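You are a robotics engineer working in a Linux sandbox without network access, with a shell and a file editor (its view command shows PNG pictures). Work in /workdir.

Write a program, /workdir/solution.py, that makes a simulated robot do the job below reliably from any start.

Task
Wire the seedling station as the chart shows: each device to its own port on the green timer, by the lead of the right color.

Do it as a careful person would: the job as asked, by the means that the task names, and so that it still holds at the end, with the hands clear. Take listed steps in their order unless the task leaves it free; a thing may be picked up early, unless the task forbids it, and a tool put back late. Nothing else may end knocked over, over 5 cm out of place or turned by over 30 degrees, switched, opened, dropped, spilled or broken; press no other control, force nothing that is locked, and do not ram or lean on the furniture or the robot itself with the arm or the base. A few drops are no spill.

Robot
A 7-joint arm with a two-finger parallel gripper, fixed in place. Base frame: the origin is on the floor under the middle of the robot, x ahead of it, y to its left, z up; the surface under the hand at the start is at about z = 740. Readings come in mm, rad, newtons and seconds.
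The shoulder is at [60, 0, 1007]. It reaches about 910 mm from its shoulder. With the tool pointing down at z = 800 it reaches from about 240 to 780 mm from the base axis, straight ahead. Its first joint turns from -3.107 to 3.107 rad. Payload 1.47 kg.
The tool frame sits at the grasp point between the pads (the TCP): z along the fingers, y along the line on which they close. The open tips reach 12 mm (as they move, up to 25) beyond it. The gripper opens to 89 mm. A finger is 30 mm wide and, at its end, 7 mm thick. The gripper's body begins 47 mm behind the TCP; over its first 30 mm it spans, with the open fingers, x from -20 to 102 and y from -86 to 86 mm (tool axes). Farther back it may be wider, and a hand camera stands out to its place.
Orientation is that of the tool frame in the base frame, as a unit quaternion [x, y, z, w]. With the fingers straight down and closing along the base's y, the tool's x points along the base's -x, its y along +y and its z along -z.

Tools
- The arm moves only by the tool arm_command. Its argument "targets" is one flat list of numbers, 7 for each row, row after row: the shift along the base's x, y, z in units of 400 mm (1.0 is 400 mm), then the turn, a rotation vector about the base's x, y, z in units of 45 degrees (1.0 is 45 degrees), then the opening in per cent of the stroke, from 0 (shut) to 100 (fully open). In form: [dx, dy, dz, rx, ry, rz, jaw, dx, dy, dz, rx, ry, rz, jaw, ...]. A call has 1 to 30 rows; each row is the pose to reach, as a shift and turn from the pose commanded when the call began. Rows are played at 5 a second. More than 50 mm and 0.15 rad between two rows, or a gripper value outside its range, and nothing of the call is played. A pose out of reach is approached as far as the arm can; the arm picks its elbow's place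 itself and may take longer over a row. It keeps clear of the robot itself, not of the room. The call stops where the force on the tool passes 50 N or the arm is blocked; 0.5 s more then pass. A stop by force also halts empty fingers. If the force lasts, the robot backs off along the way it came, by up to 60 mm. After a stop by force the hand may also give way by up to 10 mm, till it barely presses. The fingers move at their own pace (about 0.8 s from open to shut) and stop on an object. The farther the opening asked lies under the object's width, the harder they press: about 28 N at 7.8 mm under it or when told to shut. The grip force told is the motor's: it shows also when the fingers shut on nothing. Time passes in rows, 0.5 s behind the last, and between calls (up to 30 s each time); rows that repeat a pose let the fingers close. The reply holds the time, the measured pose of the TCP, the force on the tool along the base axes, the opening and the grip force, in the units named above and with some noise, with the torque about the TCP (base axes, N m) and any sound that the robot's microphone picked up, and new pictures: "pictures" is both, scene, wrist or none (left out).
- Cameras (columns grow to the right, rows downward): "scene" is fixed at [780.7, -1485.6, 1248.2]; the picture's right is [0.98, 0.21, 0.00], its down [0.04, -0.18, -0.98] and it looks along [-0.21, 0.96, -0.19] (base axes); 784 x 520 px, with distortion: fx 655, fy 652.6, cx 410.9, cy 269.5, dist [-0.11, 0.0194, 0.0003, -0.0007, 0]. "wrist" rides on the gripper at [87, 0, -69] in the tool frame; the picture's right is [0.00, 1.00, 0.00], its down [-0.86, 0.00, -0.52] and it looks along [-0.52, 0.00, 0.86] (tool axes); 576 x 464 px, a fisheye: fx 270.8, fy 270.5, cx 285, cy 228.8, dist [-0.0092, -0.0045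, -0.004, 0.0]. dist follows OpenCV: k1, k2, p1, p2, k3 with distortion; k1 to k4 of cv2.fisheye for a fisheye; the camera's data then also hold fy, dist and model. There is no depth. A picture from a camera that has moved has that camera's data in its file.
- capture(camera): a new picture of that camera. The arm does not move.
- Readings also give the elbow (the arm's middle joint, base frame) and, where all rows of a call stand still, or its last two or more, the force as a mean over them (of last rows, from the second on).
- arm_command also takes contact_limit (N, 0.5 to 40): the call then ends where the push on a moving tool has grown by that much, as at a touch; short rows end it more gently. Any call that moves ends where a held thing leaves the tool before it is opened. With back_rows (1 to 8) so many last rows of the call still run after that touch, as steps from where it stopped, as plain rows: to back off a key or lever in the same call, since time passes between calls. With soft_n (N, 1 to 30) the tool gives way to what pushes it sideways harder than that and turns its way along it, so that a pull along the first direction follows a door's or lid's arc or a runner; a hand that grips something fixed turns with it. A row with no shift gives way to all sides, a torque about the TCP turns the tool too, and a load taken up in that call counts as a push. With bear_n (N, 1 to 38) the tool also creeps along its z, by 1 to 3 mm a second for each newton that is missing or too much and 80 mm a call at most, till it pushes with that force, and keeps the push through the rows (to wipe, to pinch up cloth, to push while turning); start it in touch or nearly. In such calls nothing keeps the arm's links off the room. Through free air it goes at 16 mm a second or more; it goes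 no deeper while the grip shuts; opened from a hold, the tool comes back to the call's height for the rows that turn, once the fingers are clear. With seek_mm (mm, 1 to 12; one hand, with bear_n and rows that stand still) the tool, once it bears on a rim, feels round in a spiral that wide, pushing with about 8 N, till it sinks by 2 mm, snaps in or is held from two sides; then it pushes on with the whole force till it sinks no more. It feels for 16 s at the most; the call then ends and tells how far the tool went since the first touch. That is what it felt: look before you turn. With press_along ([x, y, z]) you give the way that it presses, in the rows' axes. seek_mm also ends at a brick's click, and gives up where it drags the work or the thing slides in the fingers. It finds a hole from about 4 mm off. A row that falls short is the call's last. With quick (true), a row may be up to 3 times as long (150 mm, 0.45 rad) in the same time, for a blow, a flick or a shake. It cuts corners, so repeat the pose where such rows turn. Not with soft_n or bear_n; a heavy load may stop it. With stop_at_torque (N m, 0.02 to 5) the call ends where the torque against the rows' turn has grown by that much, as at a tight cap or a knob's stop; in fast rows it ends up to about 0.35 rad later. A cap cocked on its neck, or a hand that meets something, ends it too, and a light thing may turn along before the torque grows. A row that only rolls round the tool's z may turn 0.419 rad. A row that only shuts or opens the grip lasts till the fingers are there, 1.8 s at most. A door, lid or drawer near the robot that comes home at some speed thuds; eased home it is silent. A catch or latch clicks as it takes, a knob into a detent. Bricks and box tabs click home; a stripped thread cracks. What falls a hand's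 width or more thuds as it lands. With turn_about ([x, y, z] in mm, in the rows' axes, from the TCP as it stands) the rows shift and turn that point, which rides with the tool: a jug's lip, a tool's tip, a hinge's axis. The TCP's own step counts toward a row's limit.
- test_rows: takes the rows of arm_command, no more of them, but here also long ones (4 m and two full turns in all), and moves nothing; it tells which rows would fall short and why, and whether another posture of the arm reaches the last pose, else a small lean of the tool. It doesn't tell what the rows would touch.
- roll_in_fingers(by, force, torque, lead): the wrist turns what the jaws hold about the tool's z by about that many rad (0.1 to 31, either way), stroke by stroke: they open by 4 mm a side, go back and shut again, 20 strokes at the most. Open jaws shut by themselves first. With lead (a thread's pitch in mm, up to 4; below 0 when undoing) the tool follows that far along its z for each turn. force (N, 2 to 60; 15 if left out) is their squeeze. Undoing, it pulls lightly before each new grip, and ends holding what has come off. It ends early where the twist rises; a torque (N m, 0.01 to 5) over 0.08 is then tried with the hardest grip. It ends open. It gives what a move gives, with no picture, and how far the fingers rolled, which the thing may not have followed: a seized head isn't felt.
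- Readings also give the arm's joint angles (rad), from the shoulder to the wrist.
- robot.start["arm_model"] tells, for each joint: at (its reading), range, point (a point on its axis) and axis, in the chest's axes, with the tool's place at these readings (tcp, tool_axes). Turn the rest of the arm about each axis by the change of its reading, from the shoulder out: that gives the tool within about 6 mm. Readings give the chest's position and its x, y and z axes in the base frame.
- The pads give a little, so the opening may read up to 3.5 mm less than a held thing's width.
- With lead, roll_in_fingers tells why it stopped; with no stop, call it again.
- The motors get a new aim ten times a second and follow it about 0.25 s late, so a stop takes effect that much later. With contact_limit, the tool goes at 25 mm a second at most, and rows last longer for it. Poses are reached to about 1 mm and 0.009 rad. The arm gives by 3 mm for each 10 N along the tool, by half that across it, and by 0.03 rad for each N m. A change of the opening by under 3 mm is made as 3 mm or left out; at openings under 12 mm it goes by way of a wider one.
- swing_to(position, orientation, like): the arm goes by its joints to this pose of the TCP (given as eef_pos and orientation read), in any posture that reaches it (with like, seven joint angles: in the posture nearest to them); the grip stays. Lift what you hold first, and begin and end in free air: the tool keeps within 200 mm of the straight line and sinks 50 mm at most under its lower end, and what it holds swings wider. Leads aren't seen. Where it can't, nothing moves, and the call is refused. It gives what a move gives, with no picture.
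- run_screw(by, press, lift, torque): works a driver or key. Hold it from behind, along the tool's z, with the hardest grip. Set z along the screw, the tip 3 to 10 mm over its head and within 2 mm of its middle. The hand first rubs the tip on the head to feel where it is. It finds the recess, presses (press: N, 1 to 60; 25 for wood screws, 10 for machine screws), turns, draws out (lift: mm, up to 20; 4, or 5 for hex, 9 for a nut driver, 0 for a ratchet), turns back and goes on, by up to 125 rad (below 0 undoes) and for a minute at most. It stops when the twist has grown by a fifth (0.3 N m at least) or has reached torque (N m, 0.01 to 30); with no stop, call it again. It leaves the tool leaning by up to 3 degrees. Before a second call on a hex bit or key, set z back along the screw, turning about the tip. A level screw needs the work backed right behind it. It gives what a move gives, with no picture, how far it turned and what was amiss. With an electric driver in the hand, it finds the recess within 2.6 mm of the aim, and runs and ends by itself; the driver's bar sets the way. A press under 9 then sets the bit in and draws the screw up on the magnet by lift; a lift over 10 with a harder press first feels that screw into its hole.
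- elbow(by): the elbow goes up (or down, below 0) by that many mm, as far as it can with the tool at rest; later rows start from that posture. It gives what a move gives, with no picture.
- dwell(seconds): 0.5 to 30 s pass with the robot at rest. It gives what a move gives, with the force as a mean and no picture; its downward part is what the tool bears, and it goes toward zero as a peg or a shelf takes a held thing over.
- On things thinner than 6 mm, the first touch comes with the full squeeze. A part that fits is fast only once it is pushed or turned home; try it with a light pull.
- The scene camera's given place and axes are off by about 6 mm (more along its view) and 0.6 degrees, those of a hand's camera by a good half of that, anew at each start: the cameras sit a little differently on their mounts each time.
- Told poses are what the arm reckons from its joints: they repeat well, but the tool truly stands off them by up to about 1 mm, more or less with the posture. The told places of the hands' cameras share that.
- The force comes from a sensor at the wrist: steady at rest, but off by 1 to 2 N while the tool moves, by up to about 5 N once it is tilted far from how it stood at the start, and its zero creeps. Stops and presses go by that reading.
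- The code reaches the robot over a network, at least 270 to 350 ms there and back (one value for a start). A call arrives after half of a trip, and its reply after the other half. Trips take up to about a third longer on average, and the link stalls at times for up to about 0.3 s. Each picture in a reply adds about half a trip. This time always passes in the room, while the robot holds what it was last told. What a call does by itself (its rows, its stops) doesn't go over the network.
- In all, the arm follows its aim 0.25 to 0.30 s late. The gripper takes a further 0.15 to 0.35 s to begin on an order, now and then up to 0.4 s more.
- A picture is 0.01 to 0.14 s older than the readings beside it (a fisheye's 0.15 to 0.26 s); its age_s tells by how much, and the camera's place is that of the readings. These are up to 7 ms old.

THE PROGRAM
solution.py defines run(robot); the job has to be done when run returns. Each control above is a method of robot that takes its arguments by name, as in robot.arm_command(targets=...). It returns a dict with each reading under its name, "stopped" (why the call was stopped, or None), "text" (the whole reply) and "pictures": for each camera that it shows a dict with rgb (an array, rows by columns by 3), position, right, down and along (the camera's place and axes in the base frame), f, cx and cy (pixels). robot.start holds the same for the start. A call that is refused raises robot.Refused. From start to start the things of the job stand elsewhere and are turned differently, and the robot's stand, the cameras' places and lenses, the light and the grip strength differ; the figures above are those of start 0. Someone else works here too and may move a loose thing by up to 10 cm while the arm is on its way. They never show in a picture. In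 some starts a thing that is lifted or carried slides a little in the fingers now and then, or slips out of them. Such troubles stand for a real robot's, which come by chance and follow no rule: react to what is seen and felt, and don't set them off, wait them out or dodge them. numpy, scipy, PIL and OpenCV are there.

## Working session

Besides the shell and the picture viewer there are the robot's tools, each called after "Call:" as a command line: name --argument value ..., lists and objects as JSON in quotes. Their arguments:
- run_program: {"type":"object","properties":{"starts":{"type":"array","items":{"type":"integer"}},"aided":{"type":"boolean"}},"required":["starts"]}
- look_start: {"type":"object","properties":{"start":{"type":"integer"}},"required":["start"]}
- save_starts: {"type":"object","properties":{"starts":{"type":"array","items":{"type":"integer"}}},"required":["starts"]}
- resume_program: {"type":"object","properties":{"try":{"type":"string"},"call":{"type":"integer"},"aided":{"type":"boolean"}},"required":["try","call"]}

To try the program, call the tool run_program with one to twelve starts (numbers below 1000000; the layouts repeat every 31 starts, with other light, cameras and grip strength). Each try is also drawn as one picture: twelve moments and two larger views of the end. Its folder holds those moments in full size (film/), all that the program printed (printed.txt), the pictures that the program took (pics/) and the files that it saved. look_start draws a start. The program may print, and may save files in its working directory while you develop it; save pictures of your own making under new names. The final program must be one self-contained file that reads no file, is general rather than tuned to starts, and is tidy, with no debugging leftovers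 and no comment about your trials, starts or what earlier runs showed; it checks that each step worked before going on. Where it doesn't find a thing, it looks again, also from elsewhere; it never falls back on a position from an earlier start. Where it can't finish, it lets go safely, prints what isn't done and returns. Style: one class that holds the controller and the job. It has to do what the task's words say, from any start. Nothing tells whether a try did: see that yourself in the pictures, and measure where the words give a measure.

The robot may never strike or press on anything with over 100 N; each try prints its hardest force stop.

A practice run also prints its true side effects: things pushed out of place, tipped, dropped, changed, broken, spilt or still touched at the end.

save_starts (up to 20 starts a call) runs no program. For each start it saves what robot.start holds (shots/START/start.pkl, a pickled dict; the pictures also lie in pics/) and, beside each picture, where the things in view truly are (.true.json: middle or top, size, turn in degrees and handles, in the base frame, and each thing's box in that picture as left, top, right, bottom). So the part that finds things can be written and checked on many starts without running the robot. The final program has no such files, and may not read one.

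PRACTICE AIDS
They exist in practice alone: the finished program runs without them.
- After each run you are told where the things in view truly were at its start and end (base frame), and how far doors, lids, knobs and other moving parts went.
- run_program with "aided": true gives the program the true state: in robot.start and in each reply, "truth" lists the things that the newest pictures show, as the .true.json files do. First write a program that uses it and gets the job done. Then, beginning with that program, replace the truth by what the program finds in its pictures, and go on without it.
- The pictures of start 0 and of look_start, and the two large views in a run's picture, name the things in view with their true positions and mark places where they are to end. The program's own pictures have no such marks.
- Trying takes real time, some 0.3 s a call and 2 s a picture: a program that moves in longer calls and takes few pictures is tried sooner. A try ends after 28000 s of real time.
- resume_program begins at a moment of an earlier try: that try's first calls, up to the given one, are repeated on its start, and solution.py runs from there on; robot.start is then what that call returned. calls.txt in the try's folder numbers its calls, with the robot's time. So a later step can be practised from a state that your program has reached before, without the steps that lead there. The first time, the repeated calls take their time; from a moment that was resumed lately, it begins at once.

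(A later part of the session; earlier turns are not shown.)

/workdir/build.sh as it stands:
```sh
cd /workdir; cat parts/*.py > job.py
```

```bash
cd /workdir && sh build.sh; wc -l job.py; sed -n 1,420p job.py
```

```text
1317 job.py
"""Wires the seedling station: four leads, each from a timer port to its device.

Places are given in the station's frame, in mm: u into the front faces, v to
the left along them, h above the table, from the foot of the timer's front.
A hand pose is (u, v, h, yaw, tilt, roll) of the point that holds a plug's axis.
Yaw is where a held plug points, tilt leans the finger tips that way, and roll
leans them to the left of it (degrees).
"""
from contextlib import suppress
from functools import lru_cache
from itertools import product
from types import SimpleNamespace

import cv2
import numpy as np
from scipy import ndimage
from scipy.optimize import least_squares, minimize
from scipy.sparse.csgraph import dijkstra
from scipy.spatial.distance import cdist
from scipy.spatial.transform import Rotation


class SeedlingWiring:
    # The station: its sockets from left to right, and the wiring on its chart.
    SOCKETS = {"heat mat": 236.5, "grow lamp": 157.5, "timer FAN": 78.0, "timer LAMP": 26.0,
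               "timer PROBE": -26.0, "timer HEAT": -78.0, "soil probe": -157.5, "fan": -236.5}
    CHART = {"yellow": ("timer LAMP", "grow lamp"), "red": ("timer HEAT", "heat mat"),
             "blue": ("timer PROBE", "soil probe"), "white": ("timer FAN", "fan")}
    SOCKET_HEIGHT = 40.0
    TABLE_Z = 740.0
    BENCH = (-195.0, 300.0, -580.0, 590.0)
    # Solids as (u0, u1, v0, v1, h0, h1).
    CHART_ZONE = np.array([(172 + 0.3 * h, 400, -460, 150, h, h + 40) for h in range(0, 280, 40)])
    SOLIDS = np.array([
        (0, 80, -108, 108, 0, 115),       # timer
        (0, 60, 204, 269, 0, 76),         # heat mat controller
        (0, 80, 125, 190, 0, 76),         # lamp base
        (0, 80, -190, -125, 0, 76),       # probe box
        (0, 80, -269, -204, 0, 76),       # fan base
        (33, 70, -291, -182, 100, 162),   # fan ring
        (33, 70, -278, -195, 76, 186),
        (102, 184, -197, -115, 0, 72),    # pot
        (50, 150, -163, -151, 72, 135),   # probe wire
        (48, 110, 150, 165, 76, 190),     # lamp arm
        (100, 330, 150, 165, 160, 340),
        (185, 380, 165, 308, 0, 62),      # seed tray
        (26, 54, 269, 290, 0, 7),         # screw tabs
        (26, 54, -290, -269, 0, 7),
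    ], float)

    # A lead. Its plug's body, sleeve and first bit of cord as (back, front, half width, heights).
    CORD_RADIUS = 2.0
    PLUG_WIDTH = 16.0
    PLUG_SHAPE = ((-15, 15, 8, (0, 4, 8, 12, 16)), (-26, -15, 4, (6, 10)), (-36, -26, 2, (7,)))

    # The robot.
    SHOULDER = np.array([60.0, 0.0, 1007.0])
    GRIP_DEPTH = 20.5    # from the TCP to a held plug's axis
    TIP_DEPTH = 25.0     # from the TCP to the tips, at small openings
    STROKE = 89.0
    TILT = 15.0
    SETBACK = 6.0        # from a plug's middle back to where it is held
    PIN_REACH = 31.5     # from there to the tip of its pin
    HOVER = 60.0         # how far from a grip the hand takes its last look
    DRAG_HEIGHT = 30.0
    LANE = -120.0        # u of the free lane in front of the station
    INNER_LANE = -70.0   # farther from the table's edge, for a plug that has no other one trailing

    def __init__(self, robot):
        self.robot = robot
        self.reply = robot.start
        self.station = np.zeros(3)       # x, y and yaw in the base frame
        self.mount = np.zeros(6)         # correction of the wrist camera's turn and place
        self.jaw = self.STROKE
        self.follow_arm()
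        self.seated = {}                 # socket: colour of the plug in it
        self.pinched = {}                # socket: whether a cord seemed to be in its plug's way
        self.cords = {colour: np.zeros((0, 2)) for colour in self.CHART}    # points where a lead showed
        self.last_seen = {}              # colour: where its loose end was last
        self.plugs = []                  # the loose plugs of the lead in work
        self.failures = []               # grips on it that came to nothing, each with a weight
        self.drags = 0                   # how often it has been moved

    # ------------------------------------------------------------------ frames

    @staticmethod
    def heading(yaw):
        return np.array([np.cos(np.radians(yaw)), np.sin(np.radians(yaw))])

    @staticmethod
    def direction(way):
        return np.degrees(np.arctan2(way[..., 1], way[..., 0]))

    @staticmethod
    def wrap(angle):
        return (angle + 180.0) % 360.0 - 180.0

    @staticmethod
    def tool_turn(pose):
        return Rotation.from_euler("ZXY", [pose[3], pose[5], 180.0 - pose[4]], degrees=True)

    @staticmethod
    def shifted(pose, du=0.0, dv=0.0, dh=0.0):
        return pose + np.array([du, dv, dh, 0, 0, 0])

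    def backed(self, pose, distance):
        """The pose, drawn back along the fingers."""
        return self.shifted(pose, *self.tool_turn(pose).apply([0, 0, -distance]))

    def station_frame(self, station=None):
        x, y, yaw = self.station if station is None else station
        return np.array([x, y, self.TABLE_Z]), Rotation.from_euler("z", yaw, degrees=True)

    def to_base(self, pose):
        """The TCP's place and turn in the base frame for a hand pose."""
        origin, frame = self.station_frame()
        turn = frame * self.tool_turn(pose)
        return origin + frame.apply(pose[:3]) - turn.apply([0, 0, self.GRIP_DEPTH]), turn

    def to_pose(self, place, turn):
        origin, frame = self.station_frame()
        yaw, roll, pitch = (frame.inv() * turn).as_euler("ZXY", degrees=True)
        near = self.aim_yaw - self.station[2]
        point = frame.inv().apply(place + turn.apply([0, 0, self.GRIP_DEPTH]) - origin)
        return np.r_[point, near + self.wrap(yaw - near), self.wrap(180.0 - pitch), roll]

    def aim(self):
        return self.to_pose(self.aim_place, self.aim_turn)

    def measured(self):
        return self.to_pose(np.array(self.reply["eef_pos"]),
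                            Rotation.from_quat(self.reply["orientation"]))

    def follow_arm(self):
        """Takes the measured pose as the aim, with the whole turns that the last joint has made."""
        self.aim_place = np.array(self.reply["eef_pos"], float)
        self.aim_turn = Rotation.from_quat(self.reply["orientation"])
        yaw = self.aim_turn.as_euler("ZXY", degrees=True)[0]
        near = self.direction(self.aim_place - self.SHOULDER) + 180 - np.degrees(self.reply["joint angles"][6])
        self.aim_yaw = near + self.wrap(yaw - near)

    def wrench(self):
        """The force on the tool and the torque about the TCP (N mm), along the station's axes."""
        force = self.reply.get("mean force", self.reply["force"])
        return self.station_frame()[1].inv().apply([force, 1000 * np.array(self.reply["torque"])])

    def shoulder(self):
        (x, y), (cos, sin) = self.SHOULDER[:2] - self.station[:2], self.heading(self.station[2])
        return np.array([cos * x + sin * y, cos * y - sin * x, self.SHOULDER[2] - self.TABLE_Z])

    def bearing(self, point):
        """The direction in which a point lies from the shoulder."""
        return self.direction(np.asarray(point[:2]) - self.shoulder()[:2])

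    def wrist(self, pose):
        """The way from the shoulder to the wrist, and how far the arm stretches for it."""
        along = self.tool_turn(pose).apply([0, 0, 1])
        span = pose[:3] - (247 + self.GRIP_DEPTH) * along - self.shoulder()
        axial = span @ along
        return span, np.hypot(np.linalg.norm(span - axial * along) - 76, axial)

    def stop_yaw(self, pose):
        """The yaw at which the hand points along the forearm. The last joint's stops lie there and a turn on."""
        span, stretch = self.wrist(pose)
        level, stretch = np.hypot(*span[:2]), np.clip(stretch, 100, 648)
        bend = 13 + np.degrees(np.arccos((351 ** 2 - 298 ** 2 + stretch ** 2) / (702 * stretch)))
        cos, sin = self.heading(np.degrees(np.arctan2(span[2], level - 60)) - bend)
        forearm = self.tool_turn(pose).inv().apply(np.r_[cos * span[:2] / level, sin])
        bearing = self.bearing(pose)
        return bearing + self.wrap(pose[3] - self.direction(-forearm) - bearing)

    def wound(self, pose, slack=9.0):
        """The pose with the whole turns of yaw that the last joint allows, nearest to the present.

        The elbow makes up for a little slack beyond the stops.
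        """
        stop, now = self.stop_yaw(pose), self.aim()[3]
        offset = self.wrap(pose[3] - stop)
        yaws = [stop + turn for turn in (offset, offset + 360) if -slack <= turn <= 360 + slack]
        return np.r_[pose[:3], min(yaws, key=lambda yaw: abs(yaw - now)), pose[4:]]

    def within_stops(self, pose, margin):
        stop = self.stop_yaw(pose)
        return np.r_[pose[:3], np.clip(pose[3], stop + margin, stop + 360 - margin), pose[4:]]

    def in_reach(self, pose, slack=0.0):
        return 155 - slack < self.wrist(pose)[1] < 630 + slack

    def pulled_in(self, pose):
        """The pose, brought toward the shoulder or away from it till the arm reaches it."""
        pose = np.array(pose, float)
        outward = self.heading(self.bearing(pose))
        for _ in range(100):
            if self.in_reach(pose, -10):
                break
            pose[:2] += outward * (5 if self.wrist(pose)[1] < 400 else -5)
        return pose

    # ------------------------------------------------------------------ room for the hand

    def hand_solids(self, jaw):
        """The hand's body and fingers as boxes in the tool frame, at an opening in mm."""
        half = jaw / 2
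        tip = self.TIP_DEPTH - 13 * max(0.0, (jaw - 20) / 69) ** 2
        body = [(-38, 38, -52, 52, -160, -70), (-46, 46, -46, 46, -250, -160),
                (30, 103, -20, 20, -110, -47), (-66, -38, -22, 22, -140, -92)]
        fingers = [(-16, 16, *sorted((side * half, side * (half + reach))), top, bottom)
                   for side in (-1, 1)
                   for reach, top, bottom in ((7, tip - 20, tip), (14, tip - 48, tip - 16),
                                              (26, tip - 75, tip - 42), (45, -100, tip - 62))]
        return np.array(body, float), np.array(fingers, float)

    @lru_cache(maxsize=None)
    def hand_points(self, jaw):
        """Points on the hand's surface, from the grip point, in the tool's axes."""
        points = []
        for box in np.vstack(self.hand_solids(jaw)).reshape(-1, 3, 2):
            ticks = [np.linspace(low, high, 2 + int((high - low) // 28)) for low, high in box]
            block = self.grid(*ticks).reshape(-1, 3)
            points.append(block[((block == box[:, 0]) | (block == box[:, 1])).any(1)])
        return np.vstack(points) - [0, 0, self.GRIP_DEPTH]

    def solids(self):
        """The station's solids and the plugs that are in it."""
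        plugs = [(-42, 0, self.SOCKETS[name] - 9, self.SOCKETS[name] + 9, 31, 49) for name in self.seated]
        return np.vstack([self.SOLIDS, *plugs])

    @staticmethod
    def distance_to(boxes, points):
        squares = 0.0
        for axis in range(3):
            x = points[:, axis, None]
            squares += np.maximum(np.maximum(boxes[:, 2 * axis] - x, x - boxes[:, 2 * axis + 1]), 0) ** 2
        return np.sqrt(squares.min(1))

    def clearance(self, pose, jaw):
        """How far the hand stays from the station and its chart."""
        points = self.hand_points(round(jaw)) @ self.tool_turn(pose).as_matrix().T + pose[:3]
        return self.distance_to(np.vstack([self.solids(), self.CHART_ZONE]), points).min()

    def room_along(self, poses, jaw):
        """The least clearance on a way; below 0 if a part of it is out of reach."""
        room = np.inf
        for start, goal in zip(poses, poses[1:]):
            change = goal - start
            count = 2 + int(max(np.linalg.norm(change[:3]) / 15, np.linalg.norm(change[3:]) / 8))
            for pose in np.linspace(start, goal, count)[1:]:
                room = min(room, self.clearance(pose, jaw) if self.in_reach(pose, 6) else -1)
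                if room <= 0:
                    return room
        return room

    # ------------------------------------------------------------------ motion

    def move(self, *poses, jaw=None, step=45.0, rest=0, picture=False, **options):
        """Goes through the poses in straight lines; tells whether it got to the last."""
        self.jaw = self.jaw if jaw is None else jaw
        path, last = [], self.aim()
        for pose in poses:
            change = pose - last
            turn = np.radians(abs(change[3:]).sum())
            count = int(np.ceil(max((np.linalg.norm(change[:3]) + 25 * turn) / step, turn / 0.135)))
            path += [last + change * (i + 1) / count for i in range(count)]
            last = pose
        path += [last] * max(rest, 2 * picture, not path)
        for first in range(0, len(path), 30):
            if picture and first + 30 >= len(path):
                options["pictures"] = "wrist"
            if not self.play(path[first:first + 30], **options):
                return False
        return True

    def play(self, path, pressing=False, **options):
        """Sends one call. The next one starts from the measured pose, unless a push is kept up."""
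        goals = [self.to_base(pose) for pose in path]
        rows = [np.r_[(place - self.aim_place) / 400,
                      (turn * self.aim_turn.inv()).as_rotvec() / (np.pi / 4),
                      np.clip(100 * self.jaw / self.STROKE, 0, 100)] for place, turn in goals]
        self.reply = self.robot.arm_command(targets=np.ravel(rows).tolist(), **options)
        arrived = not self.reply["stopped"] and "out of reach" not in self.reply["text"]
        self.follow_arm()
        if arrived and pressing:
            self.aim_place, self.aim_turn = goals[-1]
        return arrived

    def in_lane(self, pose, lane=None):
        """The nearest pose in a lane along the station that keeps the arm off the mast on the robot's left."""
        u, shoulder = lane or min(pose[0], self.LANE), self.shoulder()
        v = shoulder[1] + (u - shoulder[0]) * np.tan(np.radians(min(85 - self.station[2], 80)))
        return np.r_[u, min(pose[1], v), pose[2:5], 0]

    def routes(self, start, goal, heights, lane):
        """Ways from pose to pose that go up, along a lane or else straight over, and down; the shorter first."""
        for height in heights:
            up, over = (self.pulled_in(self.backed(p, max(0.0, height - p[2]))) for p in (start, goal))
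            if not lane:
                yield [up, over, goal]
            for wide in (0, 40, 80):
                out, back = (self.pulled_in(self.shifted(p, dv=np.sign(p[1]) * wide * (p[0] > -30)))
                             for p in (up, over))
                leave, enter = (self.in_lane(np.r_[p[:2], height, p[3:]], lane) for p in (out, back))
                along = [self.within_stops(self.pulled_in(pose), 15) for pose in np.linspace(leave, enter, 5)]
                yield [up, out, *along, back, over, goal]

    def route(self, goal, heights, lane=None):
        """The first way to a pose on which the hand is free, else the one with the most room."""
        start, best = self.aim(), (-np.inf, None)
        jaw = max(self.jaw, self.reply["opening"])
        enough = max(2.0, min(15.0, self.clearance(start, jaw), self.clearance(goal, jaw)) - 3)
        for way in self.routes(start, goal, heights, lane):
            room = self.room_along([start, *way], jaw)
            if room >= enough:
                return way
            best = max(best, (room, way), key=lambda option: option[0])
        return best[1]

    def travel(self, goal, jaw=None, **options):
        """Takes the empty hand to a pose. It narrows before it goes, and opens when it is there."""
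        jaw = self.jaw if jaw is None else jaw
        self.jaw = min(self.jaw, jaw)
        goal = self.wound(np.array(goal, float))
        change = goal - self.aim()
        near = np.hypot(*change[:2]) < 70 and abs(change[3]) < 60
        way = self.route(goal, (50, 110, 170, 230)[not near:])
        if jaw > self.jaw:
            return self.move(*way) and self.move(jaw=jaw, **options)
        return self.move(*way, **options)

    def raise_elbow(self):
        """Undoes the elbow's sideways drift, which else takes the arm to the mast or the first joint to its stop."""
        if 0.3 < abs(self.reply["joint angles"][2]) < 1.6:
            self.reply = self.robot.elbow(by=200)
            self.follow_arm()

    def straighten_arm(self):
        """Raises the elbow; if the shoulder has turned too far for that, the empty hand swings it back."""
        self.raise_elbow()
        if abs(self.reply["joint angles"][2]) > 1.1:
            pose = self.aim()
            offset = np.clip(pose[3] - self.bearing(pose), 30, 330)
            pose = self.pulled_in(self.in_lane(np.r_[pose[:2], 280, 0, 0, 0]))
            pose[3] = self.bearing(pose) + offset
            self.move(*self.route(pose, (110, 170)))
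            like = [np.radians(self.direction(self.aim_place - self.SHOULDER)), 0, 0, 2, 0, 1,
                    np.radians(180 - offset)]
            with suppress(self.robot.Refused):
                self.reply = self.robot.swing_to(position=self.reply["eef_pos"], like=list(map(float, like)),
                                                 orientation=self.reply["orientation"])
                self.follow_arm()

    # ------------------------------------------------------------------ camera

    def view(self, shot=None, station=None, mount=None):
        """A wrist picture with its corrected camera, in the station's frame."""
        shot = self.reply["pictures"]["wrist"] if shot is None else shot
        mount = self.mount if mount is None else mount
        origin, frame = self.station_frame(station)
        told = np.array([shot["right"], shot["down"], shot["along"]], float)
        axes = Rotation.from_rotvec(mount[:3]).as_matrix() @ told @ frame.as_matrix()
        eye = frame.inv().apply(shot["position"] + mount[3:] @ told - origin)
        return SimpleNamespace(shot=shot, rgb=shot["rgb"], axes=axes, eye=eye)

    def look(self, pose=None, **options):
        """The view from a pose, or from as near to it as the arm got."""
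        if pose is None or not self.travel(pose, picture=True, **options):
            self.move(picture=True)
        if "wrist" not in self.reply.get("pictures", {}):
            return self.view(self.robot.capture(camera="wrist")["pictures"]["wrist"])
        return self.view()

    @staticmethod
    def lens(shot, angle):
        return angle * np.polyval([*shot["dist"][3::-1], 1.0], angle * angle)

    def project(self, view, points):
        shot = view.shot
        x, y, z = np.moveaxis((points - view.eye) @ view.axes.T, -1, 0)
        radius = np.hypot(x, y) + 1e-9
        scale = self.lens(shot, np.minimum(np.arctan2(radius, z), 1.4)) / radius
        return np.stack([shot["cx"] + shot["f"] * scale * x, shot["cy"] + shot["fy"] * scale * y], -1)

    def rays(self, view, pixels):
        shot = view.shot
        x, y = (pixels[..., 0] - shot["cx"]) / shot["f"], (pixels[..., 1] - shot["cy"]) / shot["fy"]
        radius = np.hypot(x, y) + 1e-9
        angle = radius
        for _ in range(4):
            angle = angle * radius / self.lens(shot, np.minimum(angle, 1.4))
        side = np.sin(angle) / radius
        return np.stack([side * x, side * y, np.cos(angle)], -1) @ view.axes

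    def sample(self, view, image, points):
        """An image's values where a grid of points shows in it."""
        pixels = self.project(view, points).astype(np.float32)
        return cv2.remap(image, pixels[..., 0], pixels[..., 1], cv2.INTER_LINEAR)

    @staticmethod
    def grid(us, vs, hs):
        return np.stack(np.meshgrid(us, vs, hs, indexing="ij"), -1).astype(float)

    @staticmethod
    def above(value, level, width):
        """A soft threshold."""
        return 0.5 + 0.5 * np.tanh((value - level) / (2 * width))

    # ------------------------------------------------------------------ the station

    def guess_station(self, shot):
        """Fits the colours of the row of boxes to a picture: (score, [x, y, yaw])."""
        view = self.view(shot, station=np.zeros(3))
        image = cv2.GaussianBlur(view.rgb.astype(np.float32), (0, 0), 1.0) + 6
        r, g, b = np.log(image).transpose(2, 0, 1)
        light, above = image.mean(2), self.above
        wood = above(r - b, 0.35, 0.08) * above(r - g, 0.05, 0.04) * above(light, 45, 8)
        green = above(g - r, 0.18, 0.05) * above(g - b, 0.1, 0.05)
        blue = above(b - r, 0.45, 0.1) * above(b - g, 0.1, 0.05)
        white = above(0.4, abs(r - b), 0.06) * above(0.18, abs(r - g), 0.04) * above(light, 85, 10)
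        dark = above(65, light, 8) * above(light, 10, 2) * (1 - green) * (1 - blue)
        across = np.linspace(-100, 100, 9)
        parts = [(green, 3.0, self.grid([6, 40, 74], across, [114])),
```

```bash
cd /workdir && sed -n 420,860p job.py
```

```text
        parts = [(green, 3.0, self.grid([6, 40, 74], across, [114])),
                 (green, 1.0, self.grid([0], across, [8, 40])),
                 (blue, 1.5, self.grid([6, 40, 74], [-183, -157, -131], [75])),
                 (white, 1.5, self.grid([6, 35, 74], [183, 157, 131], [75])),
                 (dark, 1.0, self.grid([6, 30, 54], [210, 236, 262], [75])),
                 (dark, 0.5, self.grid([5, 25], [-210, -236, -262], [75])),
                 (wood, 2.0, self.grid([-12, -80], np.linspace(-260, 260, 12), [0]))]

        def scores(guesses):
            x, y, yaw = guesses.T[:, :, None]
            cos, sin = np.cos(np.radians(yaw)), np.sin(np.radians(yaw))
            total = 0.0
            for mask, weight, points in parts:
                u, v, h = points.reshape(-1, 3).T
                placed = np.stack([x + cos * u - sin * v, y + sin * u + cos * v, 0 * x + h], -1)
                total = total + weight * self.sample(view, mask, placed).mean(1)
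            return total

        rays = self.rays(view, 6.0 * np.argwhere(green[::6, ::6] > 0.6)[:, ::-1])
        rays = rays[rays[:, 2] < -0.1]
        seeds = (view.eye + rays * (114 - view.eye[2]) / rays[:, 2:])[:, :2]
        seeds = 25 * np.unique(np.round(seeds[np.hypot(*seeds.T) < 900] / 25), axis=0)
        if not len(seeds):
            return 0.0, np.zeros(3)
        guesses = np.array([[*(seed - 40 * self.heading(yaw)), yaw] for seed in seeds
                            for yaw in self.direction(seed) + np.arange(-50, 51, 6)])
        steps = self.grid(*[np.arange(-2, 3)] * 3).reshape(-1, 3) * [1, 1, 0.23]
        results = []
        for guess in guesses[np.argsort(-scores(guesses))[:5]]:
            for size in (12, 6, 3, 1.5):
                near = scores(guess + size * steps)
                guess = guess + size * steps[near.argmax()]
            results.append((near.max(), guess))
        return max(results, key=lambda result: result[0])

    def find_sockets(self, view, names, span):
        """The pixels of those sockets that show as rings within span mm of their places."""
        pitch, size = 0.4, 15
        y, x = np.mgrid[-size:size + 1, -size:size + 1] * pitch
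        radius = np.hypot(x, y)
        disc = radius < 6
        shapes = [disc, x, y] + [np.exp(-0.5 * ((radius - r) / 0.6) ** 2) for r in np.arange(0, 6.1, 0.75)]
        basis = np.linalg.qr(np.array([(shape * disc).ravel() for shape in shapes]).T)[0]
        kernels = basis.T.reshape(-1, *disc.shape).astype(np.float32)
        grey = view.rgb.astype(np.float32).mean(2)
        ticks = np.arange(-span - 6, span + 6.1, pitch)
        found = {}
        for name in names:
            points = self.grid([0], self.SOCKETS[name] + ticks, self.SOCKET_HEIGHT + ticks)[0]
            patch = self.sample(view, grey, points)
            patch -= patch.mean()
            energy = [cv2.filter2D(patch, -1, kernel) ** 2 for kernel in kernels]
            total = cv2.filter2D(patch * patch, -1, disc.astype(np.float32)) - sum(energy[:3])
            roundness = (sum(energy[3:]) / (total + 2.0 * disc.sum()))[size:-size, size:-size]
            peak = np.array(np.unravel_index(roundness.argmax(), roundness.shape))
            if roundness.max() > 0.7 and peak.min() > 0 and peak.max() < len(roundness) - 1:
                near = roundness[peak[0] - 1:peak[0] + 2, peak[1] - 1:peak[1] + 2]
                shift = [(a - c) / (2 * (a - 2 * b + c)) for a, b, c in (near[:, 1], near[1])]
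                point = points[tuple(peak + size)] + np.r_[0, shift] * pitch
                found[name] = self.project(view, point)
        return found

    def socket_place(self, name):
        return np.array([0.0, self.SOCKETS[name], self.SOCKET_HEIGHT])

    def fit_station(self, sightings):
        """Fits the station's place and the camera's mount to (shot, sockets) pairs.

        Returns how many sockets then lie where they were seen.
        """
        guess = self.station.copy()

        def misses(x):
            return np.vstack([
                self.project(self.view(shot, x[:3], x[3:]), np.array([*map(self.socket_place, found)]))
                - np.array([*found.values()]) for shot, found in sightings if found])

        def residuals(x):
            return np.r_[misses(x).ravel() / 0.5, (x[:3] - guess) / [30, 30, 5], x[3:6] / 0.005, x[6:] / [3, 3, 6]]

        x = np.r_[self.station, self.mount]
        for loss in ("soft_l1", "cauchy"):
            x = least_squares(residuals, x, loss=loss, f_scale=2.0, x_scale="jac").x
        self.station, self.mount = x[:3], x[3:]
        return int((np.linalg.norm(misses(x), axis=1) < 1.5).sum())

    def find_station(self):
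        """Finds the station by its colours, then measures it by its sockets."""
        score, guess = self.guess_station(self.robot.start["pictures"]["wrist"])
        for bearing in (20, -25, 60, -60):
            if score > 6.0:
                break
            pose = np.r_[self.SHOULDER[:2] + 330 * self.heading(bearing), 340, bearing + 15, 0, 0]
            self.move(self.wound(pose))
            score, guess = self.guess_station(self.look().shot)
        if score <= 6.0:
            return False
        self.station = guess
        for _ in range(3):
            side = 1 if self.aim()[3] - self.bearing(self.aim()) > 180 else -1
            overview = self.look(self.pulled_in([-100, side * 60, 170, -side * 10, 5, 0]))
            score, guess = self.guess_station(overview.shot)
            if score > 6.0:
                self.station = guess
            sightings = []
            for v, h, yaw, span in ((30, 95, -15, 14), (170, 80, -5, 6), (-40, 85, -35, 5), (-170, 80, 20, 5)):
                view = self.look(self.pulled_in([-90, side * v, h, side * yaw, 10, 0]))
                sightings.append((view.shot, self.find_sockets(view, self.SOCKETS, span)))
                if len(sightings[0][1]) < 3:
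                    break
                matched = self.fit_station(sightings)
            else:
                if matched >= 12:
                    return True
        return False

    # ------------------------------------------------------------------ seeing the leads

    @staticmethod
    def behind(eye, points, boxes):
        """Which points are hidden from the eye by one of the boxes."""
        way = (points - eye)[..., None, :] + 1e-9
        low, high = (boxes[:, 0::2] - eye) / way, (boxes[:, 1::2] - eye) / way
        enter, leave = np.minimum(low, high).max(-1), np.maximum(low, high).min(-1)
        return ((enter < leave) & (leave > 0) & (enter < 1)).any(-1)

    def in_sight(self, view, points):
        """Which points show well in the picture that was just taken."""
        pose = self.measured()
        turn = self.tool_turn(pose).as_matrix()
        eye, local = ((p - pose[:3]) @ turn + [0, 0, self.GRIP_DEPTH] for p in (view.eye, points))
        fingers = self.hand_solids(self.reply["opening"])[1]
        pixels, way = self.project(view, points), points - view.eye
        distance = np.linalg.norm(way, axis=-1)
        return ((pixels > 2).all(-1) & (pixels < np.array(view.rgb.shape[1::-1]) - 3).all(-1)
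                & (way @ view.axes[2] > 0.48 * distance) & (distance < np.minimum(480, -2.2 * way[..., 2]))
                & ~self.behind(eye, local, fingers)
                & ~self.behind(view.eye, points, self.solids()))

    def colour_masks(self, view, points, seen):
        """Where each lead's colour stands out from the wood, on a grid of points a mm apart."""
        rgb = cv2.GaussianBlur(self.sample(view, view.rgb, points).astype(np.float32), (0, 0), 0.7)
        r, g, b = np.log(rgb + 8).transpose(2, 0, 1)
        tones = np.dstack([r - g, g - b, g - 4.0])
        tones[~seen] = np.median(tones[seen], axis=0) if seen.any() else 0
        wood = cv2.medianBlur(np.clip(128.5 + 80 * tones[::3, ::3], 0, 255).astype(np.uint8), 25)
        wood = (cv2.resize(wood.astype(np.float32), seen.shape[::-1]) - 128) / 80
        redder, yellower, lighter = (tones - wood).transpose(2, 0, 1)
        bluer, above = -redder - yellower, self.above
        chart = (points[..., 0] > self.CHART_ZONE[0, 0]) & (points[..., 1] < self.CHART_ZONE[0, 3])
        masks = {"red": above(redder, 0.33, 0.05),
                 "blue": above(bluer, 0.6, 0.08) * above(-lighter - redder, 0.25, 0.05) * above(b - r, -0.2, 0.05),
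                 "yellow": above(yellower, 0.26, 0.035) * above(lighter, -0.45, 0.05),
                 "white": (above(bluer, 0.24, 0.035) * above(lighter - yellower, 0.25, 0.06)
                           * above(lighter + redder, -0.2, 0.05) * ~chart)}
        return {colour: mask * seen for colour, mask in masks.items()}

    def map_table(self, view):
        """The table from above, a pixel to the mm: what is seen, and where each lead's colour is."""
        u0, u1, v0, v1 = self.BENCH
        points = self.grid(np.arange(u0, u1), np.arange(v0, v1), [self.CORD_RADIUS])[:, :, 0]
        seen = cv2.resize(self.in_sight(view, points[1::3, 1::3]).astype(np.uint8),
                          points.shape[1::-1], interpolation=cv2.INTER_NEAREST) > 0
        colours = self.colour_masks(view, points, seen)
        disc = cv2.getStructuringElement(cv2.MORPH_ELLIPSE, (13, 13))
        thick = [cv2.morphologyEx(mask, cv2.MORPH_OPEN, disc) for mask in colours.values()]
        return SimpleNamespace(eye=view.eye, seen=seen, points=points[..., :2], colours=colours,
                               taken=np.max([*colours.values()], axis=0), thick=np.max(thick, axis=0))

    def plug_gap(self, view, name, colour):
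        """How far the plug in a socket stands out, seen from above its back end; inf if none of its colour is in."""
        us, vs = np.arange(-7.0, -100, -1), np.arange(-60.0, 61)
        points = self.grid(us, self.SOCKETS[name] + vs, [self.SOCKET_HEIGHT])[:, :, 0]
        mask = self.colour_masks(view, points, np.ones(points.shape[:2], bool))[colour][:, abs(vs) < 15]
        body = np.median(mask[(us < -16) & (us > -28)], axis=0)
        columns = np.flatnonzero(body > max(0.1, np.sort(body)[-9] / 2))
        if len(columns) < 10:
            return np.inf
        sides = [mask[us <= -28][:, side].mean(1) / body[side].mean() for side in (columns[1:3], columns[-3:-1])]
        return np.minimum.accumulate(np.minimum(np.min(sides, axis=0) / 0.8, 1)).sum() - 4

    def outline(self, eye, plug, points):
        """How far points of the table's map lie outside a plug (u, v, yaw) as the eye sees it."""
        along = self.heading(plug[2])
        axes = np.array([along, [-along[1], along[0]]])
        local, local_eye = (points - plug[:2]) @ axes.T, axes @ (eye[:2] - plug[:2])
        distance = np.inf
        for back, front, half, heights in self.PLUG_SHAPE:
            for height in heights:
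                share = (height - self.CORD_RADIUS) / (eye[2] - self.CORD_RADIUS)
                x, y = np.moveaxis(local + share * (local_eye - local), -1, 0)
                distance = np.minimum(distance, np.maximum(np.maximum(back - x, x - front), abs(y) - half))
        return distance

    def on_map(self, layer, points):
        """A layer of the table's map at some points."""
        cells = np.moveaxis(points - self.BENCH[::2], -1, 0)
        return ndimage.map_coordinates(layer, cells, order=1, output=float)

    def tail(self, table, colour, plug):
        """How surely a cord leaves the back of a plug: 0 for none, 0.5 where that is hidden."""
        along = self.heading(plug[2])
        back, side = np.meshgrid(np.arange(20.0, 46, 2), np.linspace(-1, 1, 9))
        points = plug[:2] - back[..., None] * along + (side * (back - 12) / 5)[..., None] * [-along[1], along[0]]
        points = points + (points - table.eye[:2]) * 4 / table.eye[2]
        hidden = 1 - self.on_map(table.seen, points)
        return (self.on_map(table.colours[colour], points) + 0.5 * hidden).max(0).mean()

    def fit_plug(self, table, colour, cell):
        """Fits a plug's outline to the colour round a cell of the map."""
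        window = tuple(slice(max(0, i - 42), i + 43, 2) for i in cell)
        mask, seen, points = table.colours[colour][window], table.seen[window], table.points[window]
        middle = table.points[tuple(cell)]
        middle = middle + (table.eye[:2] - middle) * 6 / table.eye[2]

        def match(plug):
            distance = self.outline(table.eye, plug, points) - np.clip(plug[3], -0.5, 2.5)
            inside, near = self.above(-distance, 0, 0.4), self.above(-distance, -6, 0.5)
            common = (inside * mask).sum()
            return common / ((inside * (0.5 + 0.5 * seen)).sum() + (near * mask).sum() - common)

        def merit(plug):
            return match(plug) + 0.3 * self.tail(table, colour, plug)

        starts = [np.r_[middle + shift * self.heading(yaw), yaw, 1.0]
                  for yaw in range(0, 360, 15) for shift in (-5, 0, 5)]
        starts.sort(key=merit, reverse=True)
        other_way = next(start for start in starts if abs(self.wrap(start[2] - starts[0][2])) > 120)
        steps = np.vstack([np.zeros(4), np.diag([2, 2, 7, 0.7])])
        fits = [minimize(lambda plug: -match(plug), start, method="Nelder-Mead",
                         options={"initial_simplex": start + steps, "xatol": 0.2, "fatol": 0.002}).x
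                for start in (starts[0], other_way)]
        second, best = sorted(fits, key=merit)
        return SimpleNamespace(colour=colour, place=best[:3], match=match(best), sure=merit(best) - merit(second),
                               tail=self.tail(table, colour, best), fresh=True)

    def find_plugs(self, table, colour):
        """The loose plugs of a colour, the best match first."""
        fill = cv2.GaussianBlur(table.colours[colour].astype(np.float32), (0, 0), 6)
        cells = np.argwhere((fill > 0.5) & (fill == ndimage.maximum_filter(fill, 17)))
        cells = sorted(cells, key=lambda cell: -fill[tuple(cell)])[:6]
        plugs = [self.fit_plug(table, colour, cell) for cell in cells]
        return self.distinct(plug for plug in plugs if plug.match > 0.58 and plug.tail > 0.35)

    @staticmethod
    def distinct(plugs):
        kept = []
        for plug in sorted(plugs, key=lambda plug: -plug.match):
            if all(np.hypot(*(plug.place - other.place)[:2]) > 17 for other in kept):
                kept.append(plug)
        return kept

    def find_cord(self, table, colour):
        """Straight bits of a lead's cord, as (u, v, yaw)."""
        points = table.points[table.colours[colour] > 0.6]
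        bits = []
        for seed in points[np.unique(points // 14, axis=0, return_index=True)[1]]:
            near = points[np.linalg.norm(points - seed, axis=1) < 16]
            if len(near) > 50:
                spread, axes = np.linalg.eigh(np.cov(near.T))
                if spread[0] < 9 and spread[1] > 55:
                    bits.append(np.r_[near.mean(0), self.direction(axes[:, 1])])
        return np.reshape(bits, (-1, 3))

    def survey(self, pose, colour, jaw):
        """Maps the table from a pose, and brings what is known of the cords and of a lead's plugs up to date."""
        table = self.map_table(self.look(pose, jaw=jaw))
        for name, mask in table.colours.items():
            cells, counts = np.unique(table.points[mask > 0.6] // 7, axis=0, return_counts=True)
            old = self.cords[name]
            self.cords[name] = np.vstack([old[self.on_map(table.seen, old) < 0.5], 7 * cells[counts > 8] + 3.5])
        around = 18 * self.grid([-1, 0, 1], [-1, 0, 1], [0]).reshape(-1, 3)[:, :2]
        unseen = [SimpleNamespace(**{**vars(plug), "fresh": False}) for plug in self.plugs
                  if self.on_map(table.seen, plug.place[:2] + around).min() < 0.5]
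        self.plugs = self.distinct(self.find_plugs(table, colour) + unseen)[:self.loose_ends(colour)]
        if self.plugs:
            self.last_seen[colour] = self.plugs[0].place[:2]
        return table

    def lead_length(self, colour):
        port, device = self.CHART[colour]
        return abs(self.SOCKETS[port] - self.SOCKETS[device]) + 270

    def loose_ends(self, colour):
        return 2 - list(self.seated.values()).count(colour)

    def tails(self, colour):
        """Where a lead's cord leaves its seated plugs."""
        return [np.array([-42.0, self.SOCKETS[name]]) for name in self.seated if self.seated[name] == colour]

    def crossers(self, colour):
        """The other leads that lie across a lead, where both are wholly loose."""
        def reaches_into(guest, host):
            near = host[cdist(host, guest).min(1, initial=np.inf) < 80].astype(np.float32)
            return len(near) > 2 and 2 <= sum(cv2.pointPolygonTest(cv2.convexHull(near), point, True) > 3
                                              for point in guest.tolist())

        loose = {name: self.cords[name] for name in self.CHART if self.loose_ends(name) == 2}
        own = loose.pop(colour, np.zeros((0, 2)))
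        return [name for name, cord in loose.items() if reaches_into(own, cord) and reaches_into(cord, own)]

    def along_cord(self, colour, starts, ends):
        """The lengths of cord from some points of a lead to others; gaps count threefold."""
        nodes = np.vstack([starts, ends, self.cords[colour]])
        steps = cdist(nodes, nodes) + 1e-6
        lengths = dijkstra(np.where(steps < 16, steps, 3 * steps - 32), indices=range(len(starts)))
        return lengths[:, len(starts):len(starts) + len(ends)]

    def hidden_plug(self, colour):
        """A guess at a plug that doesn't show: just beyond the far end of its cord."""
        points = self.cords[colour]
        points = points[(cdist(points, points) < 25).sum(1) > 3]
        if len(points) < 10:
            return None
        starts = [plug.place[:2] for plug in self.plugs] + self.tails(colour)
        lengths = self.along_cord(colour, starts or [points[points[:, 0].argmin()]], points)
        end = points[lengths.min(0).argmax()]
        yaw = self.direction(end - points[np.linalg.norm(points - end, axis=1) < 45].mean(0))
        return SimpleNamespace(colour=colour, place=np.r_[end + 25 * self.heading(yaw), yaw], match=0.0, fresh=False)

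    # ------------------------------------------------------------------ choosing a grip

    def tip_height(self, pose, jaw):
        """The grip point's height when, turned as in a pose, the finger tips touch the table."""
        slope = abs(self.tool_turn(pose).as_matrix()[2])
        return slope @ [15, jaw / 2 + 7, self.TIP_DEPTH - self.GRIP_DEPTH]

    def grip_pose(self, point, turn, jaw, lift):
        """The pose of a grip with the tips that far off the table, and the hand's room on the way to it."""
        pose = np.r_[point, 0, turn]
        pose[2] = self.tip_height(pose, jaw) + lift
        way = (pose, self.backed(pose, self.HOVER / 2), self.backed(pose, self.HOVER))
        room = np.inf if all(map(self.in_reach, way[::2])) else 0.0
        for step in way:
            room = room and min(room, self.clearance(step, jaw))
        return pose, room

    def direct_pose(self, place, jaw=28.0, lift=1.2):
        """The best way to hold a plug (u, v, yaw) for plugging it in, as (cost, pose), or None."""
        point = place[:2] - self.SETBACK * self.heading(place[2])
        for tilt in (self.TILT, self.TILT + 5, self.TILT - 5):
            pose, room = self.grip_pose(point, (place[2], tilt, 0), jaw, lift)
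            if room > 5:
                return abs(tilt - self.TILT) / 10 + 10 / room, pose
        return None

    def footprint(self, point, yaw, jaw):
        """Points of the table, a mm apart, over which the fingers land and shut."""
        along = self.heading(yaw)
        local = self.grid(np.arange(-16, 17), np.arange(-jaw / 2 - 7.5, jaw / 2 + 8), [0]).reshape(-1, 3)[:, :2]
        return point + local @ [along, [-along[1], along[0]]]

    def clutter(self, table, plug, point, yaw, jaw):
        """What else lies under the fingers at a plug, in sq. mm: flat on the table, and as high as the plug."""
        points = self.footprint(point, yaw, jaw)
        distance = self.outline(table.eye, plug.place, points)
        taken, thick = (self.on_map(layer, points) > 0.6 for layer in (table.taken, table.thick))
        across = self.on_map(table.taken - table.colours[plug.colour], points) > 0.8
        return (taken & (distance > 3.5)).sum(), (thick & (distance > 3.5)).sum() + (across & (distance < -3)).sum()

    def new_grip(self, kind, plug, pose, jaw, cost, leash=0.0):
        """A grip, whose cost includes the way to it and its earlier failures."""
        change = self.backed(self.wound(pose), self.HOVER) - self.aim()
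        way = np.hypot(*change[:2]) + 0.5 * abs(change[3:]).sum()
        cost += min(way / 20, 1.2 + way / 600)
        for failed, weight in self.failures:
            apart, askew = np.hypot(*(pose - failed.pose)[:2]), abs(self.wrap(2 * (pose - failed.pose)[3])) / 2
            if failed.kind == kind and (apart < 35 if kind == "cord" else apart < 12 and askew < 20):
                cost += weight
        return SimpleNamespace(kind=kind, plug=plug, pose=pose, jaw=jaw, cost=cost, leash=leash, way=None)

    def direct_grips(self, table, plug):
        """Grips from which a plug can go straight into a socket. The tips stay above cords that lie by it."""
        point = plug.place[:2] - self.SETBACK * self.heading(plug.place[2])
        for jaw in (32.0, 26.0, 21.0) if plug.match > 0.62 else ():
            flat, high = self.clutter(table, plug, point, plug.place[2], jaw)
            found = high < 15 and self.direct_pose(plug.place, jaw, 1.2 if flat < 8 else 4.8)
            if found:
                cost = found[0] + (32 - jaw) / 12 + 0.8 * (flat >= 8) + 5 * (0.85 - plug.match)
                yield self.new_grip("direct", plug, found[1], jaw, cost)

    def plug_grips(self, table, plug, thorough):
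        """Grips that serve only to move a plug: by one end, askew, or leaning away from the station."""
        leans = sorted((abs(tilt) / 30 + abs(roll) / 10, tilt, roll)
                       for tilt, roll in product(range(-24, 25, 6), repeat=2))
        holds = [(0, 0), (0, -25), (0, 25), (0, -50), (0, 50), (-18, 0), (18, 0)]
        for (shift, skew), back in product(holds, (0, 180)) if plug.match > 0.6 else ():
            point = plug.place[:2] + shift * self.heading(plug.place[2])
            yaw, jaw = plug.place[2] + skew + back, 26.0 + abs(skew) / 2
            flat, high = self.clutter(table, plug, point, yaw, jaw)
            for cost, tilt, roll in leans if high < (60 if thorough else 15) else ():
                if abs(roll) + abs(skew) / 4 + 12 * (flat >= 8) > 25:
                    continue
                pose, room = self.grip_pose(point, (yaw, tilt, roll), jaw, 0.8 if flat < 8 else 4.5)
                if room > (3 if thorough else 6):
                    cost += 4 + abs(skew) / 25 + abs(shift) / 15 + high / 20 + (flat >= 8) + 12 / room
                    yield self.new_grip("plug", plug, pose, jaw, cost)
                    break

    def cord_grips(self, table, plugs, thorough):
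        """Grips on a cord, by which its plugs can be drawn into the open."""
        colour = plugs[0].colour
        bits = self.find_cord(table, colour)
        leashes = self.along_cord(colour, [plug.place[:2] for plug in plugs], bits[:, :2])
        for bit, index, leash in zip(bits, leashes.argmin(0), leashes.min(0)):
            aloft = any(np.hypot(*(bit[:2] - tail)) < 70 for tail in self.tails(colour))
            if aloft or not 50 < leash < self.lead_length(colour) - 120:
                continue
            for skew, lean in product((0, -35, 35), (0, 10, 20)):
                jaw = 22.0 + abs(skew) / 2.5
                points = self.footprint(bit[:2], bit[2] + skew, jaw)
                beside = abs((points - bit[:2]) @ self.heading(bit[2] + 90)) > 7
                clutter = (self.on_map(table.taken, points[beside]) > 0.6).sum()
                options = []
                for back, tilt in product((0, 180), {lean, -lean}) if clutter < (150 if thorough else 12) else ():
                    pose, room = self.grip_pose(bit[:2], (bit[2] + skew + back, tilt, 0), jaw, 0.0)
                    if room > 6:
                        cost = 6 + abs(leash - 70) / 100 + abs(skew) / 30 + lean / 10 + 12 / room + clutter / 30
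                        options.append(self.new_grip("cord", plugs[index], pose, jaw, cost, leash))
                yield from options
                if options:
                    break

    def rakes(self, plug, others):
        """Ways to slide a plug out of a corner, with the shut fingers slanting down beyond it or onto its top."""
        for turn, roll in product(range(0, 360, 10), (30, -30, 45, -45)) if plug.match > 0.6 else ():
            askew = abs(self.wrap(2 * turn)) / 2
            if askew > 40:
                continue
            yaw = plug.place[2] + turn
            outward = self.heading(yaw - np.sign(roll) * 90)
            end = plug.place + np.r_[60 * outward, 0]
            if end[0] < self.BENCH[0] + 60 or any(np.hypot(*(end - other.place)[:2]) < 40 for other in others):
                continue
            for beyond, lift in ((21 + askew / 5, 8), (14 + askew / 5, 13), (6, 16)):
                pose, room = self.grip_pose(plug.place[:2] - beyond * outward, (yaw, 0, roll), 0.0, lift)
                goal = self.shifted(pose, *70 * outward)
                if room > 3 and self.room_along([pose, goal], 0.0) > 3:
                    cost = 6 + lift / 4 + askew / 30 + 8 / room + 3 * (not self.direct_pose(end))
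                    grip = self.new_grip("rake", plug, pose, 0.0, cost)
                    grip.way = [goal]
```

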